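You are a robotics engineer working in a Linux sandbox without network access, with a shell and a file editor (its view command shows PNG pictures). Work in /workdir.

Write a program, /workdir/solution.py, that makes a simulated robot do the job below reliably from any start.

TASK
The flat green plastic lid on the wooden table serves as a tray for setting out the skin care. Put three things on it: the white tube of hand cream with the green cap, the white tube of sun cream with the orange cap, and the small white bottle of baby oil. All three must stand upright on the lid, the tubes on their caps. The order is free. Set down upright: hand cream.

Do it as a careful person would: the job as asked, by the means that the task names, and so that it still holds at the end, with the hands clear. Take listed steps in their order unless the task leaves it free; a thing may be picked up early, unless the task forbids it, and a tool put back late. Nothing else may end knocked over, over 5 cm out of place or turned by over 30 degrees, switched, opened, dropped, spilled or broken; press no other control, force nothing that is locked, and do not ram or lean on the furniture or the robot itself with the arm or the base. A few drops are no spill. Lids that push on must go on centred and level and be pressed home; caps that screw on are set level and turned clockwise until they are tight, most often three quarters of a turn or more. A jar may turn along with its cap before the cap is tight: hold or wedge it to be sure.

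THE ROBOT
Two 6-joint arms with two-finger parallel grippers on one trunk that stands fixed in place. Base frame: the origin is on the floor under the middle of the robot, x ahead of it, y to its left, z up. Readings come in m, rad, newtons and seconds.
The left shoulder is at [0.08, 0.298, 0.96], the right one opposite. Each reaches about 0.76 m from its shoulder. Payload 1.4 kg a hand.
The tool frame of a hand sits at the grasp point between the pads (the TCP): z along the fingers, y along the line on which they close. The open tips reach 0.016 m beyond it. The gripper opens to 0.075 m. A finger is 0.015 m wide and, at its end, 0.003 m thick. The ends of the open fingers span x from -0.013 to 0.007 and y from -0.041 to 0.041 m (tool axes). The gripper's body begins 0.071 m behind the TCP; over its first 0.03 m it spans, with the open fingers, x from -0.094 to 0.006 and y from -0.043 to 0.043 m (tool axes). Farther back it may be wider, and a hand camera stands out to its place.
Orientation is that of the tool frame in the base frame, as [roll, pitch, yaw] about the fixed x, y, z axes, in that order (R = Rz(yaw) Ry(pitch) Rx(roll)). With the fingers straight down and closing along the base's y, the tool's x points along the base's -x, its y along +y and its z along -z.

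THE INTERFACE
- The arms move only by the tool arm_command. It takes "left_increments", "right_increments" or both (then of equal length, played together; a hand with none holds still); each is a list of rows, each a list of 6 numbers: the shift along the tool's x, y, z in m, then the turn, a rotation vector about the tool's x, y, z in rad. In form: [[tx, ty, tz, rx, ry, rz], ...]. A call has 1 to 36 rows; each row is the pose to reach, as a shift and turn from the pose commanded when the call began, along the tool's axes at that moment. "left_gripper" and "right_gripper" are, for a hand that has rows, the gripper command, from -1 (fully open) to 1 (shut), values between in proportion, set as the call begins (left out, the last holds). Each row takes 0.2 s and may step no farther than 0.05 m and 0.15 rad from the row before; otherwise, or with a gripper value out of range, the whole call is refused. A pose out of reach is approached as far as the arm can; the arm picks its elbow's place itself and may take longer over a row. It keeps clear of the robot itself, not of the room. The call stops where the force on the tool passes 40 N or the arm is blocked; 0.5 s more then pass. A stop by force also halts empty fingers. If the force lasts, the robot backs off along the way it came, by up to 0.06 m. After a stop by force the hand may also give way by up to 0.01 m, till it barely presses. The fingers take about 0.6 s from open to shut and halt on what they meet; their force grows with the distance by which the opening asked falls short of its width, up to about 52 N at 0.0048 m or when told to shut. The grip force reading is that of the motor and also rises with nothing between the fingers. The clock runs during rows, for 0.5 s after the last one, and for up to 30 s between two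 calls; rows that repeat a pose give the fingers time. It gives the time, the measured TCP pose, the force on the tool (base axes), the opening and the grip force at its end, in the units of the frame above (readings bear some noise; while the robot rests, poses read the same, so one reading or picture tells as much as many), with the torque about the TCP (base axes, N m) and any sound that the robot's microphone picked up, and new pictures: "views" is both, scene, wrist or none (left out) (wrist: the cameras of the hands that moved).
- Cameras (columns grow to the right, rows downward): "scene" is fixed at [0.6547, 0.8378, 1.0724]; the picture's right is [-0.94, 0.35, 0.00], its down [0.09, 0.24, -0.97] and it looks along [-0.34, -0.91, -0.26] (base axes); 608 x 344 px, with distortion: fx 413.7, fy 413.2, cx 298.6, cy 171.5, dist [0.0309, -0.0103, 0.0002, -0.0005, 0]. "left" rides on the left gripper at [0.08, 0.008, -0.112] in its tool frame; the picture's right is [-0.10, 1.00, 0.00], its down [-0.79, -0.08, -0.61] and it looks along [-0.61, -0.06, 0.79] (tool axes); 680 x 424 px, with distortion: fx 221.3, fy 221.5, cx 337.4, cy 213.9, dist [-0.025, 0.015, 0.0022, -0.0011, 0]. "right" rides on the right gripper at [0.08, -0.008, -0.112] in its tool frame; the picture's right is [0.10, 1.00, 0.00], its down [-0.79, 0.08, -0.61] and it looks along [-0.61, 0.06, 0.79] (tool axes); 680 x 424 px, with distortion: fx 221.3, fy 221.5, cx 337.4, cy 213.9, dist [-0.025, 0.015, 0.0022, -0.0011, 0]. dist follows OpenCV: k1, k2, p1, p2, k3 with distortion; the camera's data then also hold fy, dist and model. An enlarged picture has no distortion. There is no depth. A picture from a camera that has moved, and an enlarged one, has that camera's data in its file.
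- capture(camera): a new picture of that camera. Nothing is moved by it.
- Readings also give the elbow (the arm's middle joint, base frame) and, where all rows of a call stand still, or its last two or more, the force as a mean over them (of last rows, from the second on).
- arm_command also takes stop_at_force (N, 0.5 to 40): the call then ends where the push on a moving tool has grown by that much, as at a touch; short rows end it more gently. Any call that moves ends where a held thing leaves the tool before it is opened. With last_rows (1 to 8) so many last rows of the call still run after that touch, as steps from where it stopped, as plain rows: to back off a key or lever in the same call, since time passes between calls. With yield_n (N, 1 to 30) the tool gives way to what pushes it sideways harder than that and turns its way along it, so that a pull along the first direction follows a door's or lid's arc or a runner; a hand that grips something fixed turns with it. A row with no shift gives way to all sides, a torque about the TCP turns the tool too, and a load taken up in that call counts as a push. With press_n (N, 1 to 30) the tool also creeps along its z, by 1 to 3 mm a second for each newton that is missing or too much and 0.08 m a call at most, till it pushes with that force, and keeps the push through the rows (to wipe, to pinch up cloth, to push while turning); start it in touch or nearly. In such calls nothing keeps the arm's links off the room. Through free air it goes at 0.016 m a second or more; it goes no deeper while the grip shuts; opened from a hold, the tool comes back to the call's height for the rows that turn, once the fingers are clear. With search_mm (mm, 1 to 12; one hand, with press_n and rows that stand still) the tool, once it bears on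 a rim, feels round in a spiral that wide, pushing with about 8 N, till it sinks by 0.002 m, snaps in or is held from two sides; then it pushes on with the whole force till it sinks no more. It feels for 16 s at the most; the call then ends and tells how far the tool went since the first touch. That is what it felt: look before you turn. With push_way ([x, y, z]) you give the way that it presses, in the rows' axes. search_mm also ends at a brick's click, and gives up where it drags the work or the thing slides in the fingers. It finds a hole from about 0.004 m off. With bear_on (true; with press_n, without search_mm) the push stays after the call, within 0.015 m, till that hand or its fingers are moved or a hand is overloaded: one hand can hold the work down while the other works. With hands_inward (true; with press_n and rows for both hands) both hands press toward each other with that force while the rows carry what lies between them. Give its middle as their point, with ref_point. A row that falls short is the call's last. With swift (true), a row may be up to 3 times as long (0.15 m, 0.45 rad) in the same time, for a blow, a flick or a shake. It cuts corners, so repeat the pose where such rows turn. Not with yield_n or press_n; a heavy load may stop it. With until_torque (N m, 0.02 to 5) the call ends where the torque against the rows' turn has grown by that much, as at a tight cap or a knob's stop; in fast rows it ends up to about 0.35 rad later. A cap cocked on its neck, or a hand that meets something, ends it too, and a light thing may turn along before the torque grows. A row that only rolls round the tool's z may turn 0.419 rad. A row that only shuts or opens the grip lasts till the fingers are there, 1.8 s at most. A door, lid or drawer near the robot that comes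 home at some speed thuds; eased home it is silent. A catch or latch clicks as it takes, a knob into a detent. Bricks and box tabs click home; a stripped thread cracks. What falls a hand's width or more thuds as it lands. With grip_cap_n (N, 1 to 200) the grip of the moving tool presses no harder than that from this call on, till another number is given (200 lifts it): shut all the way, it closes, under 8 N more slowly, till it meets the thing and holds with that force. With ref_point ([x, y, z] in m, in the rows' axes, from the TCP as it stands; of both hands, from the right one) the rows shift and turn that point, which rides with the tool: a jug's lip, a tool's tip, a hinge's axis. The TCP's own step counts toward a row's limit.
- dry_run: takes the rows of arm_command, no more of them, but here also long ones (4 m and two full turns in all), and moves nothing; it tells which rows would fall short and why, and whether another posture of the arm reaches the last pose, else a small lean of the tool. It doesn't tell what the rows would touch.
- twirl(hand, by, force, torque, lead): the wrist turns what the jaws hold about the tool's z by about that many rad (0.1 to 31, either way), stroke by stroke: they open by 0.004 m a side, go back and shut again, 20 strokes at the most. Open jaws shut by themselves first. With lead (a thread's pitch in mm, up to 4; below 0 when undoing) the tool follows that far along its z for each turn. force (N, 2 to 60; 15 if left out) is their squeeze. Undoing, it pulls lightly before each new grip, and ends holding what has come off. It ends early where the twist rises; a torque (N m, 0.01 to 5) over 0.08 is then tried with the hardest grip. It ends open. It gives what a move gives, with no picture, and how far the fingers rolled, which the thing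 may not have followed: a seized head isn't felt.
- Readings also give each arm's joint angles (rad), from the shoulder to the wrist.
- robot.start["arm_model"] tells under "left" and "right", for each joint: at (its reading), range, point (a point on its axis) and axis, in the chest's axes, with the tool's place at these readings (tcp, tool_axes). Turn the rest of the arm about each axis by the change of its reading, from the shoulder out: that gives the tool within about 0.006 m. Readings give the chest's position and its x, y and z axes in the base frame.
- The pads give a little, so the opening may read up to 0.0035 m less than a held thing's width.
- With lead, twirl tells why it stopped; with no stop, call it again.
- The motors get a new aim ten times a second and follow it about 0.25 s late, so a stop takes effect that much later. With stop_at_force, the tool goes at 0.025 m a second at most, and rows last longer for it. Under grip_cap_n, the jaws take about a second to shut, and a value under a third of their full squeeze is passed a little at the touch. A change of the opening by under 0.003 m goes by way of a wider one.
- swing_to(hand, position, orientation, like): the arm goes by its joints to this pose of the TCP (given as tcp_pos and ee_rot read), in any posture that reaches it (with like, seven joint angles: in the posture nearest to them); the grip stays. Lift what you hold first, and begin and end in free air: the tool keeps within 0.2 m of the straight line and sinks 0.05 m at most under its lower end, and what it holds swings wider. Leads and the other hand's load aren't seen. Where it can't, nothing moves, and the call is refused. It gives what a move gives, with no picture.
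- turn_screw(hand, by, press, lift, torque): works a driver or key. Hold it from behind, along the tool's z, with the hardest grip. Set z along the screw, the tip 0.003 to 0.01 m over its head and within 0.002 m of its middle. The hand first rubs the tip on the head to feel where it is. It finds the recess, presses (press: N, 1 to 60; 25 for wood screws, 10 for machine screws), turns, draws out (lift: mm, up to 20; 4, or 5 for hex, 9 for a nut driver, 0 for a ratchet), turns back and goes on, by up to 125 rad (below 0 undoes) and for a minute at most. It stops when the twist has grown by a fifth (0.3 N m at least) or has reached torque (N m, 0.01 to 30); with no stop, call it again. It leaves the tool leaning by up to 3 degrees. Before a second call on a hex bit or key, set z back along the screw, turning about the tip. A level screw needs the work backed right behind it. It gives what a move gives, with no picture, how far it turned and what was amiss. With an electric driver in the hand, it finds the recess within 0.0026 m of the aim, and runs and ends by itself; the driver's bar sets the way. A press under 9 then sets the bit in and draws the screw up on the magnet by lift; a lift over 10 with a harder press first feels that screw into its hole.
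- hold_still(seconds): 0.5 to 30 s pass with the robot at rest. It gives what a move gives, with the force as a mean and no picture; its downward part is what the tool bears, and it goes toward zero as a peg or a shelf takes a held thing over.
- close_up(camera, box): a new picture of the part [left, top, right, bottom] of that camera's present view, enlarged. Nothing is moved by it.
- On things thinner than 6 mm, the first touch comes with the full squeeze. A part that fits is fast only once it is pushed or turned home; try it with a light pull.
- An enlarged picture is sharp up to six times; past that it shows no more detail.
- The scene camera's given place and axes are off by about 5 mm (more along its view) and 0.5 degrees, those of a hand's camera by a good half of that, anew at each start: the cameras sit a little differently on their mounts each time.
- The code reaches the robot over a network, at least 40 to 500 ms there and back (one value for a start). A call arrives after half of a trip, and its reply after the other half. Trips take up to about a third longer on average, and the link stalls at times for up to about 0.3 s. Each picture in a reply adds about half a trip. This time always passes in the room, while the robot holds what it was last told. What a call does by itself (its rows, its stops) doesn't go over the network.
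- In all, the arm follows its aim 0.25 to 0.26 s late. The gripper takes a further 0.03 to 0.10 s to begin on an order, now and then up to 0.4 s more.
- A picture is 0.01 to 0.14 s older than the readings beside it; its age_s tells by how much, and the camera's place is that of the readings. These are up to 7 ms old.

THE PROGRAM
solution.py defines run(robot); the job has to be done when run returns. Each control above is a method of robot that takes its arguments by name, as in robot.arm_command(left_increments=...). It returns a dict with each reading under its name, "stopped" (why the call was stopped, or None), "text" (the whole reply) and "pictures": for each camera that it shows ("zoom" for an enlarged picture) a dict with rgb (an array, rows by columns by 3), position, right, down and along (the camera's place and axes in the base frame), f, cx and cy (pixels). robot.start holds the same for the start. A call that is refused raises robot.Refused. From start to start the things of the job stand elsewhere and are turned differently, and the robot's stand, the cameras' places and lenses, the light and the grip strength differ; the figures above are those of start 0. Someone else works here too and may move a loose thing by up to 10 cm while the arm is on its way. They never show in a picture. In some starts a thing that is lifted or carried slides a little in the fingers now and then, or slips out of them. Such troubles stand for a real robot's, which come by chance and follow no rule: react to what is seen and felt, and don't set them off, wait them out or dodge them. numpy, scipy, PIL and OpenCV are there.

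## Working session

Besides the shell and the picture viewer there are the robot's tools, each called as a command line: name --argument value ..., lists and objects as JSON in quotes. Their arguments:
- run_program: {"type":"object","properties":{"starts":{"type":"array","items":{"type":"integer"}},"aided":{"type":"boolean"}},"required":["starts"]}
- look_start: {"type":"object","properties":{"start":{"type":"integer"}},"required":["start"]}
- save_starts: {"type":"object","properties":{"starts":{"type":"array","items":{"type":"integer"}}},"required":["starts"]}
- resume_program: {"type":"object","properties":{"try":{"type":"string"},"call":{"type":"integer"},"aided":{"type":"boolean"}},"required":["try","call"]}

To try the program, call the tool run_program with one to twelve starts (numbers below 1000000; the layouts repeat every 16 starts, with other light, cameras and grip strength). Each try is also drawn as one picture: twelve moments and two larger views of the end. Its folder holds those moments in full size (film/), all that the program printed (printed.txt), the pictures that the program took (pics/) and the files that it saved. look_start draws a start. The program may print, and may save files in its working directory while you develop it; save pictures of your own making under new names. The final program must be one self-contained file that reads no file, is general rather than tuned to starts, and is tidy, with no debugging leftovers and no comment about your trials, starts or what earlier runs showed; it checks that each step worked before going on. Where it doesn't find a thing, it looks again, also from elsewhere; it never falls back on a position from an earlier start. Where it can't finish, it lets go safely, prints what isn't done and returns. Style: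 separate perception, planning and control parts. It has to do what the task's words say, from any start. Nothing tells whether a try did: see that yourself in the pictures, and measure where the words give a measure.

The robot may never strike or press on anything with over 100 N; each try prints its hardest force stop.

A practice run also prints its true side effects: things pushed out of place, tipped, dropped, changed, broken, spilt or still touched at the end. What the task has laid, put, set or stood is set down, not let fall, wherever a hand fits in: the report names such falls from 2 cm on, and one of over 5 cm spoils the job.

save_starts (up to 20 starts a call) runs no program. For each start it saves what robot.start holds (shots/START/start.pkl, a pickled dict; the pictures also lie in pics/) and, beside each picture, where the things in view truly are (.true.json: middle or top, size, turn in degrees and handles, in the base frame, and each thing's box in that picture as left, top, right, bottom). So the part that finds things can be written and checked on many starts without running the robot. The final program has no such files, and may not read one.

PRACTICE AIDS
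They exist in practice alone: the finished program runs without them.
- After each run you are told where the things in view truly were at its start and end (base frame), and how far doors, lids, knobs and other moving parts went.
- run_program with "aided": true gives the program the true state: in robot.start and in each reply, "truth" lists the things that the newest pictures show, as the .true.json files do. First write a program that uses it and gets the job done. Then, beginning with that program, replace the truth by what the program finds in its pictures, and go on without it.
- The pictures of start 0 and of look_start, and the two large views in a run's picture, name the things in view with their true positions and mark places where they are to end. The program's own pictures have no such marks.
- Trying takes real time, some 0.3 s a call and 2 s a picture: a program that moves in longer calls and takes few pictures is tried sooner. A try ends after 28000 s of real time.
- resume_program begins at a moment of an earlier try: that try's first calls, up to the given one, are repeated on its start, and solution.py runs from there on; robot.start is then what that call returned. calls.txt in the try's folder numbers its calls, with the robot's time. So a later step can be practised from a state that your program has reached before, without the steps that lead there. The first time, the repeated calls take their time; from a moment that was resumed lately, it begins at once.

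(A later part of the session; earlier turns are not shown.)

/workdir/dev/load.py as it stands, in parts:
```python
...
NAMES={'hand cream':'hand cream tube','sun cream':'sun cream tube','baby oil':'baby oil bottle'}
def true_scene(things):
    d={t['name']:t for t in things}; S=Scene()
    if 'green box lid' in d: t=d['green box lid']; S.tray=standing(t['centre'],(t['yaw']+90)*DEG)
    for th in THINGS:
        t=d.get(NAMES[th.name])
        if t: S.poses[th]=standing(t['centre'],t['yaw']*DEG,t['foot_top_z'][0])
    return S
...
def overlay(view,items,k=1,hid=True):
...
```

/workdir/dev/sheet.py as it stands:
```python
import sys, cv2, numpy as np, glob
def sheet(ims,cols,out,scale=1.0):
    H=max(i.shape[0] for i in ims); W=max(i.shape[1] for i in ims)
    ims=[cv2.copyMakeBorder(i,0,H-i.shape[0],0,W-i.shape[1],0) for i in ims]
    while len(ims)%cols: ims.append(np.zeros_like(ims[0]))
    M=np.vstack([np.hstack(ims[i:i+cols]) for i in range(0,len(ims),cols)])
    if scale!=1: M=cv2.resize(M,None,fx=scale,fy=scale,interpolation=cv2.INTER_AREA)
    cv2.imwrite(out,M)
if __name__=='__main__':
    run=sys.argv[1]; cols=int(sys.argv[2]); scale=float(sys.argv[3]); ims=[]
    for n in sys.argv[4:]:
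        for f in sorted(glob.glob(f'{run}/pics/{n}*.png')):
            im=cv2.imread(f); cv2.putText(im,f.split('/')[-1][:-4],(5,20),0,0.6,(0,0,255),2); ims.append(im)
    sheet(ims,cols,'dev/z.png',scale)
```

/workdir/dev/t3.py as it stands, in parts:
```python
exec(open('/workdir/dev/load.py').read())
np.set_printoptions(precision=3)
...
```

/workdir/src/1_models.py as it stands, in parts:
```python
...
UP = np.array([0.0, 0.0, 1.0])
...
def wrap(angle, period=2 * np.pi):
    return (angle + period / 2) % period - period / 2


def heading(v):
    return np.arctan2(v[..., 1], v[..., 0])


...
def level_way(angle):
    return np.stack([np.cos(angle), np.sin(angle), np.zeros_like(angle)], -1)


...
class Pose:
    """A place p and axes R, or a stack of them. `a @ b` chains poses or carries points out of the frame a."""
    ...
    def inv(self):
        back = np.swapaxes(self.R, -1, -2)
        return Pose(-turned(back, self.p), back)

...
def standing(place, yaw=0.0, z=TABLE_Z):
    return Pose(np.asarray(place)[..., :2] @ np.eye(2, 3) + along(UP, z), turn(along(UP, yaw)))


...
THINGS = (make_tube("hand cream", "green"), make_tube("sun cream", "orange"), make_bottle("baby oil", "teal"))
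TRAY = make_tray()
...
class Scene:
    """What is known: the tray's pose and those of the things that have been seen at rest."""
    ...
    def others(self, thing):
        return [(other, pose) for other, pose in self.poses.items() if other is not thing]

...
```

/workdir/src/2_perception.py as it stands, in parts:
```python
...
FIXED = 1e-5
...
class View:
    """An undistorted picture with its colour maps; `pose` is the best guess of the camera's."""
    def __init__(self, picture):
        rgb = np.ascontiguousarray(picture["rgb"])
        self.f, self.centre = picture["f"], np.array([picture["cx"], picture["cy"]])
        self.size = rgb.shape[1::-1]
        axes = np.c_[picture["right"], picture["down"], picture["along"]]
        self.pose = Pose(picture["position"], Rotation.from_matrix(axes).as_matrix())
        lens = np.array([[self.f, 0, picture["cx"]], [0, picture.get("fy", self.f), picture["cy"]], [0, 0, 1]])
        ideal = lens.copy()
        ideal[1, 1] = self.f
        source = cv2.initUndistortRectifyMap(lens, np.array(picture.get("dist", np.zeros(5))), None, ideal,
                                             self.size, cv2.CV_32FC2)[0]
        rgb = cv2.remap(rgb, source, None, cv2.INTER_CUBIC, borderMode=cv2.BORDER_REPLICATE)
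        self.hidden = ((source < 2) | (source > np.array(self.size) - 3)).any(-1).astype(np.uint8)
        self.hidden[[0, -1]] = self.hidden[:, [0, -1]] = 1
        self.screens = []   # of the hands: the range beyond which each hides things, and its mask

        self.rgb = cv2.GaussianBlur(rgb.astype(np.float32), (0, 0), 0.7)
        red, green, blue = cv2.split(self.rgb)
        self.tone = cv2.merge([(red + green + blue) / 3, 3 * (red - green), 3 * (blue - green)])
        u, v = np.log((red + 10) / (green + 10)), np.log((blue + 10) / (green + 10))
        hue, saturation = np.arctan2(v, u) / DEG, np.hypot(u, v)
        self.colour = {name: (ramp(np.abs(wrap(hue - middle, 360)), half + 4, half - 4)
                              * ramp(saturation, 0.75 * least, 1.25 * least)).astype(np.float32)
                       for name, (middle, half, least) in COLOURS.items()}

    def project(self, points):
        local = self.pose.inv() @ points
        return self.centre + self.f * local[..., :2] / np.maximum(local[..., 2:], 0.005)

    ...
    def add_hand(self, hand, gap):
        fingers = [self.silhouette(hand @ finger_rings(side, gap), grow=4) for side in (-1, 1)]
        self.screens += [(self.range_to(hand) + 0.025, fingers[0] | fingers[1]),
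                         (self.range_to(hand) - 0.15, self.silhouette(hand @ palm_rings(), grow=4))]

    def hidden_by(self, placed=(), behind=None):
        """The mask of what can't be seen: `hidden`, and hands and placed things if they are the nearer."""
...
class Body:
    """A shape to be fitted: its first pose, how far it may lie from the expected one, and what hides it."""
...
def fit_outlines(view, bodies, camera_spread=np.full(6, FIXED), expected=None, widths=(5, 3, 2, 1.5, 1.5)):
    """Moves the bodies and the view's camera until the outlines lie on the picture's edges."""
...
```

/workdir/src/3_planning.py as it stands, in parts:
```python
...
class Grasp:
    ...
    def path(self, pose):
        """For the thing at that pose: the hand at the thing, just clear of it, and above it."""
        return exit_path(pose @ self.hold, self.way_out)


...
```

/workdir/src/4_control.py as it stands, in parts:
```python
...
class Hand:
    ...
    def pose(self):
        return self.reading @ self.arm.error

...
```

```bash
cd /workdir && cat > dev/fs.py <<'EOF'
# fs.py RUN cols scale [raw] [crop=x0,y0,x1,y1] n n n  -> dev/z.png
import sys, cv2, glob
sys.path.insert(0,'/workdir/dev')
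from sheet import sheet
run,cols,scale=sys.argv[1],int(sys.argv[2]),float(sys.argv[3]); ims=[]; crop=None; raw=False
for a in sys.argv[4:]:
    if a=='raw': raw=True; continue
    if a=='fit': raw=False; continue
    if a.startswith('crop='): crop=list(map(int,a[5:].split(','))); continue
    if a.startswith('runs'): run=a; continue
    for f in (sorted(glob.glob(f'{run}/pics/{int(a):03d}_*.png')) if raw else [f'{run}/fit{int(a):03d}.jpg']):
        im=cv2.imread(f)
        if im is None: print('missing',f); continue
        if crop: im=im[crop[1]:crop[3],crop[0]:crop[2]].copy()
        if scale>1: im=cv2.resize(im,None,fx=scale,fy=scale,interpolation=cv2.INTER_CUBIC)
        if crop or raw: cv2.putText(im,a,(5,20),0,0.7,(0,255,255),2)
        ims.append(im)
sheet(ims,cols,'/workdir/dev/z.png',min(scale,1))
EOF
ls runs/009_start8/pics | tr '\n' ' ' | cut -c1-400; python3 dev/fs.py runs/009_start8 4 1.3 crop=210,0,480,300 13 15 17 22 raw 13 15 17 22; grep -B3 SETB runs/009_start[15]/log.txt | cut -c1-200
```

```text
000_left.json 000_left.png 000_right.json 000_right.png 000_scene.json 000_scene.png 004_left.json 004_left.png 008_right.json 008_right.png 016_left.json 016_left.png 019_left.json 019_left.png 021_left.json 021_left.png 028_left.json 028_left.png 035_left.json 035_left.png 037_left.json 037_left.png 040_left.json 040_left.png 042_left.json 042_left.png 047_left.json 047_left.png 050_left.json 05
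runs/009_start1/log.txt- 51   72.6 == reach_for hand cream left out(0.05, 0.05) gap0.06
runs/009_start1/log.txt- 52   75.4   go l [480 -128 960] az-31 t55 miss[2.5 -1.0 5.7 -0.2 -0.9 0.5] bias[-0 0 0] gap60.0
runs/009_start1/log.txt- 53   75.4 look left tray=1 d[0 2 0 0 -0 0] | hand 0.62/0.6/0.67 e[25 -15]-16
runs/009_start1/log.txt: 53   75.4 SETBACK the hand cream or its neighbours aren't as they were
--
runs/009_start1/log.txt- 96   88.5 look right tray=1 d[-3 6 -3 0 2 0] | hand 0.24/0.7/0.47 e[25 -15]-16 | sun  1.08/1.0 e[-1 0]1
runs/009_start1/log.txt- 97   91.2   go r [528 -221 882] az49 t55 miss[-1.7 0.3 -0.0 0.0 0.2 0.2] bias[0 0 0] gap75.0
runs/009_start1/log.txt- 98   91.2 look right tray=1 d[0 1 2 -0 0 -0] | hand 0.39/1.0/1.15 e[-1 -0]-1 | sun  0.00/0.4 e[-1 0]1
runs/009_start1/log.txt: 98   91.2 SETBACK the hand cream or its neighbours aren't as they were
--
runs/009_start5/log.txt-  8   11.5 == reach_for hand cream right out(0.05, 0.05) gap0.06
runs/009_start5/log.txt-  9   15.6   go r [320 -247 950] az-18 t35 miss[-0.3 -3.1 -1.8 0.1 0.1 0.0] bias[-1 -1 1] gap59.8
runs/009_start5/log.txt- 10   15.6 look right tray=1 d[6 -5 -3 -0 0 0] | hand 0.98/1.0 e[-0 2]14 | sun  0.99/1.0 e[-0 1]-0 | baby 0.61/0.5/0.61 e[3 2]
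runs/009_start5/log.txt: 10   15.6 SETBACK the hand cream or its neighbours aren't as they were
```

```bash
cd /workdir && head -12 runs/009_start8/calls.txt | cut -c1-150; python3 dev/fs.py runs/009_start8 4 1.3 crop=210,0,480,300 13 15 17 22 raw 16 19 21 28 && echo ok
```

```text
1 3.0 s arm_command
2 5.0 s arm_command
3 5.5 s capture
4 8.7 s arm_command
5 11.1 s arm_command
6 11.5 s capture
7 13.0 s dry_run
8 13.5 s dry_run
9 14.0 s dry_run
10 14.6 s dry_run
11 17.2 s arm_command
12 20.2 s arm_command
ok
```

View /workdir/dev/z.png

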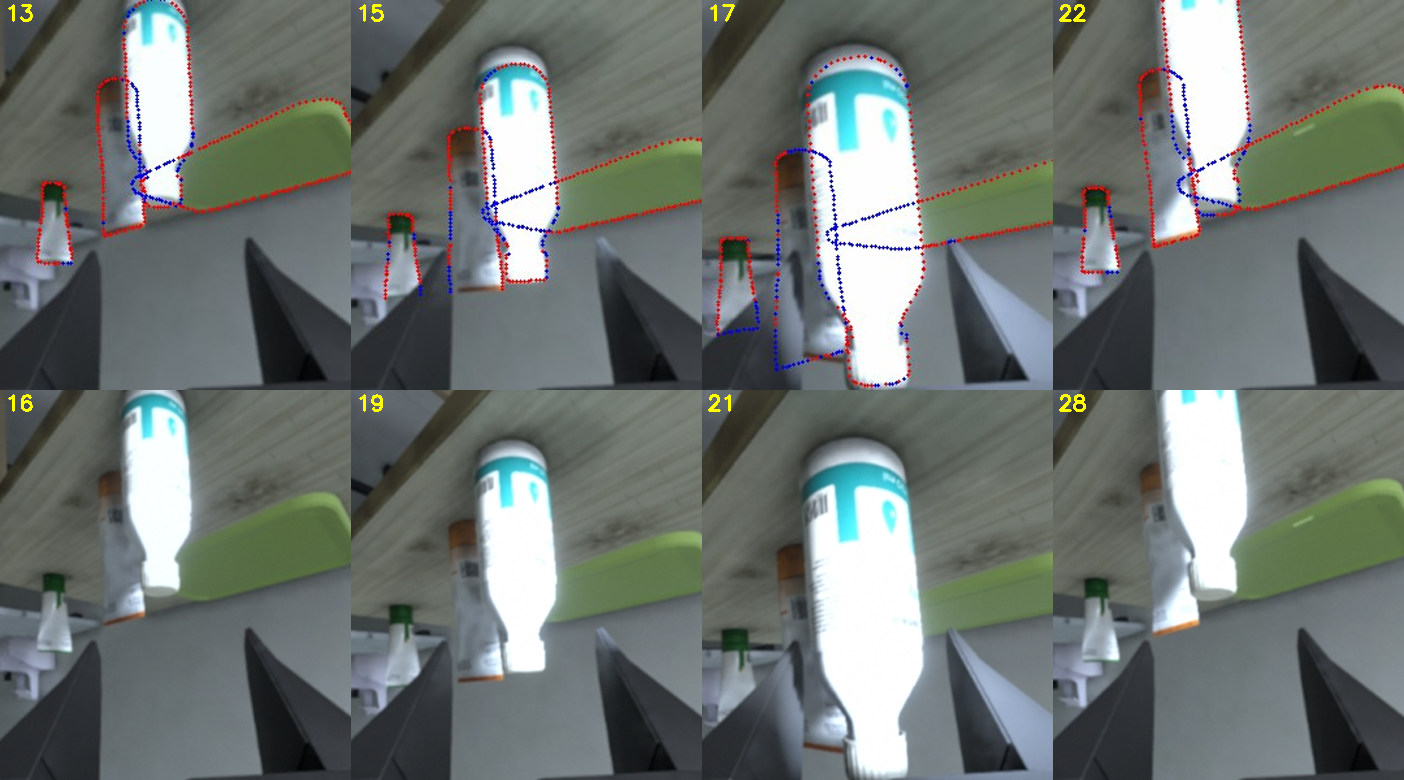

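```bash
cd /workdir && cat > dev/looks.py <<'EOF'
exec(open('/workdir/dev/load.py').read())
import os
def P(x): return None if x is None else Pose(*x)
BY={t.name:t for t in THINGS}
def load_run(run):
    D=pickle.load(open(f'{run}/looks.pkl','rb')); files=sorted(glob.glob(f'{run}/pics/*.png'))
    cams={}
    for f in files:
        j=json.load(open(f[:-4]+'.json')); cams.setdefault(f.split('_')[-1][:-4],[]).append((f,j))
    used=set(); out=[]
    for L in D['looks']:
        n,cam,meta=L['pic']
        if n==0 and cam!='scene': continue
        c=[(f,j) for f,j in cams[cam] if f not in used and (n==0)==('/000_' in f)]
        pos=lambda j:j.get('position') or j.get('pos') or j['camera']['position']
        c=[x for x in c if np.linalg.norm(np.subtract(pos(x[1]),meta['position']))<2e-4] or c
        L['file']=c[0][0]; used.add(L['file']); L['n']=n; L['run']=run; out.append(L)
    return out
def view_of(L,hands=True):
    pic=dict(L['pic'][2]); pic['rgb']=cv2.imread(L['file'])[:,:,::-1]
    v=View(pic); v.pose=P(L['cam'])
    if hands:
        for side,(p,gap) in L['hands'].items():
            if L['pic'][1] in (side,'scene'): v.add_hand(P(p),gap)
    return v
def scene_of(L):
    S=Scene(P(L['tray']),{BY[k]:P(p) for k,p in L['poses'].items()}); S.grain={BY[k]:g for k,g in L['grain'].items()}; S.held=BY.get(L['held']); return S
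def truth_of(L):
    """true poses in the program's frame"""
    T=true_scene(L['truth'].values()); tr=P(L['tray'])
    if tr is None: return T
    T.tray=standing(T.tray.p,heading(tr.R[:,0])+wrap(heading(T.tray.R[:,0])-heading(tr.R[:,0]),np.pi))
    al=tr@T.tray.inv()
    return Scene(tr,{t:al@p for t,p in T.poses.items() if t.name!=L['held'] and L['truth'][NAMES[t.name]]['tilt']<2})
EOF
cat > dev/unwrap.py <<'EOF'
exec(open('/workdir/dev/looks.py').read())
ims=[]
for run in sorted(glob.glob('runs/009*')):
    Ls=load_run(run)
    for th in THINGS[2:]:
        c=[]
        for L in Ls:
            if L['held'] or L['n']==0: continue
            T=truth_of(L); d=np.linalg.norm(T.poses[th].p-L['cam'][0])
            if th in T.poses and d<0.215: c.append((d,L,T))
        for d,L,T in sorted(c,key=lambda x:x[0])[:2]:
            v=view_of(L); B=[Body(TRAY,T.tray,np.full(6,FIXED),v.hidden_by(T.poses.items()))]+[Body(t.shape,p,np.full(6,FIXED),v.hidden_by(T.others(t),p)) for t,p in T.poses.items()]
            fit_outlines(v,B,L['spread'],widths=(8,6,4,3,2,1.5))
            im=overlay(v,[(th.shape,T.poses[th])],2,False)
            for z in (0.010,0.025):
                a=heading(v.pose.p-T.poses[th].p)+np.linspace(-1.3,1.3,9)
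                for u in v.project(T.poses[th].p+0.024*level_way(a)+z*UP): cv2.circle(im,tuple(int(x*2+0.5) for x in u),2,(0,255,255),-1)
            ims.append(im[:640,560:820]); print(run,L['n'],round(d,3),[round(b.support,2) for b in B])
sheet(ims,7,'dev/z.png',0.85)
EOF
cat runs/009_start8/pics/016_left.json | cut -c1-400; timeout 200 python3 dev/unwrap.py
```

```text
{"position": [0.2589, 0.3545, 0.9529], "right": [0.6749, 0.7365, 0.0461], "down": [-0.0031, -0.0596, 0.9983], "along": [0.7379, -0.6739, -0.0379], "f": 221.3, "cx": 337.4, "cy": 213.9, "fy": 221.5, "dist": [-0.025, 0.015, 0.0022, -0.0011, 0], "model": "radial", "age_s": 0.05}
runs/009_start1 15 0.186 [np.float64(0.95), np.float64(0.84), np.float64(0.93), np.float64(0.71)]
runs/009_start2 18 0.179 [np.float64(0.95), 0.0, np.float64(0.58), np.float64(0.68)]
runs/009_start2 16 0.18 [np.float64(0.93), 0.0, np.float64(0.57), np.float64(0.72)]
runs/009_start3 14 0.181 [np.float64(0.97), 0.0, np.float64(0.96), np.float64(0.81)]
runs/009_start4 36 0.184 [np.float64(0.97), np.float64(0.95), np.float64(0.76), np.float64(0.86)]
runs/009_start5 63 0.162 [np.float64(0.97), 0.0, np.float64(0.92), np.float64(0.8)]
runs/009_start5 61 0.169 [np.float64(0.96), 0.0, np.float64(0.92), np.float64(0.58)]
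runs/009_start6 14 0.181 [np.float64(0.97), 0.0, 0.0, np.float64(0.78)]
runs/009_start6 16 0.187 [np.float64(0.97), 0.0, 0.0, np.float64(0.79)]
runs/009_start7 16 0.18 [np.float64(0.96), 0.0, np.float64(0.97), np.float64(0.76)]
runs/009_start7 18 0.18 [np.float64(0.97), 0.0, np.float64(0.97), np.float64(0.75)]
runs/009_start8 17 0.158 [np.float64(0.96), np.float64(0.76), np.float64(0.82), np.float64(0.7)]
runs/009_start8 34 0.162 [np.float64(0.96), np.float64(0.73), np.float64(0.86), np.float64(0.71)]
```

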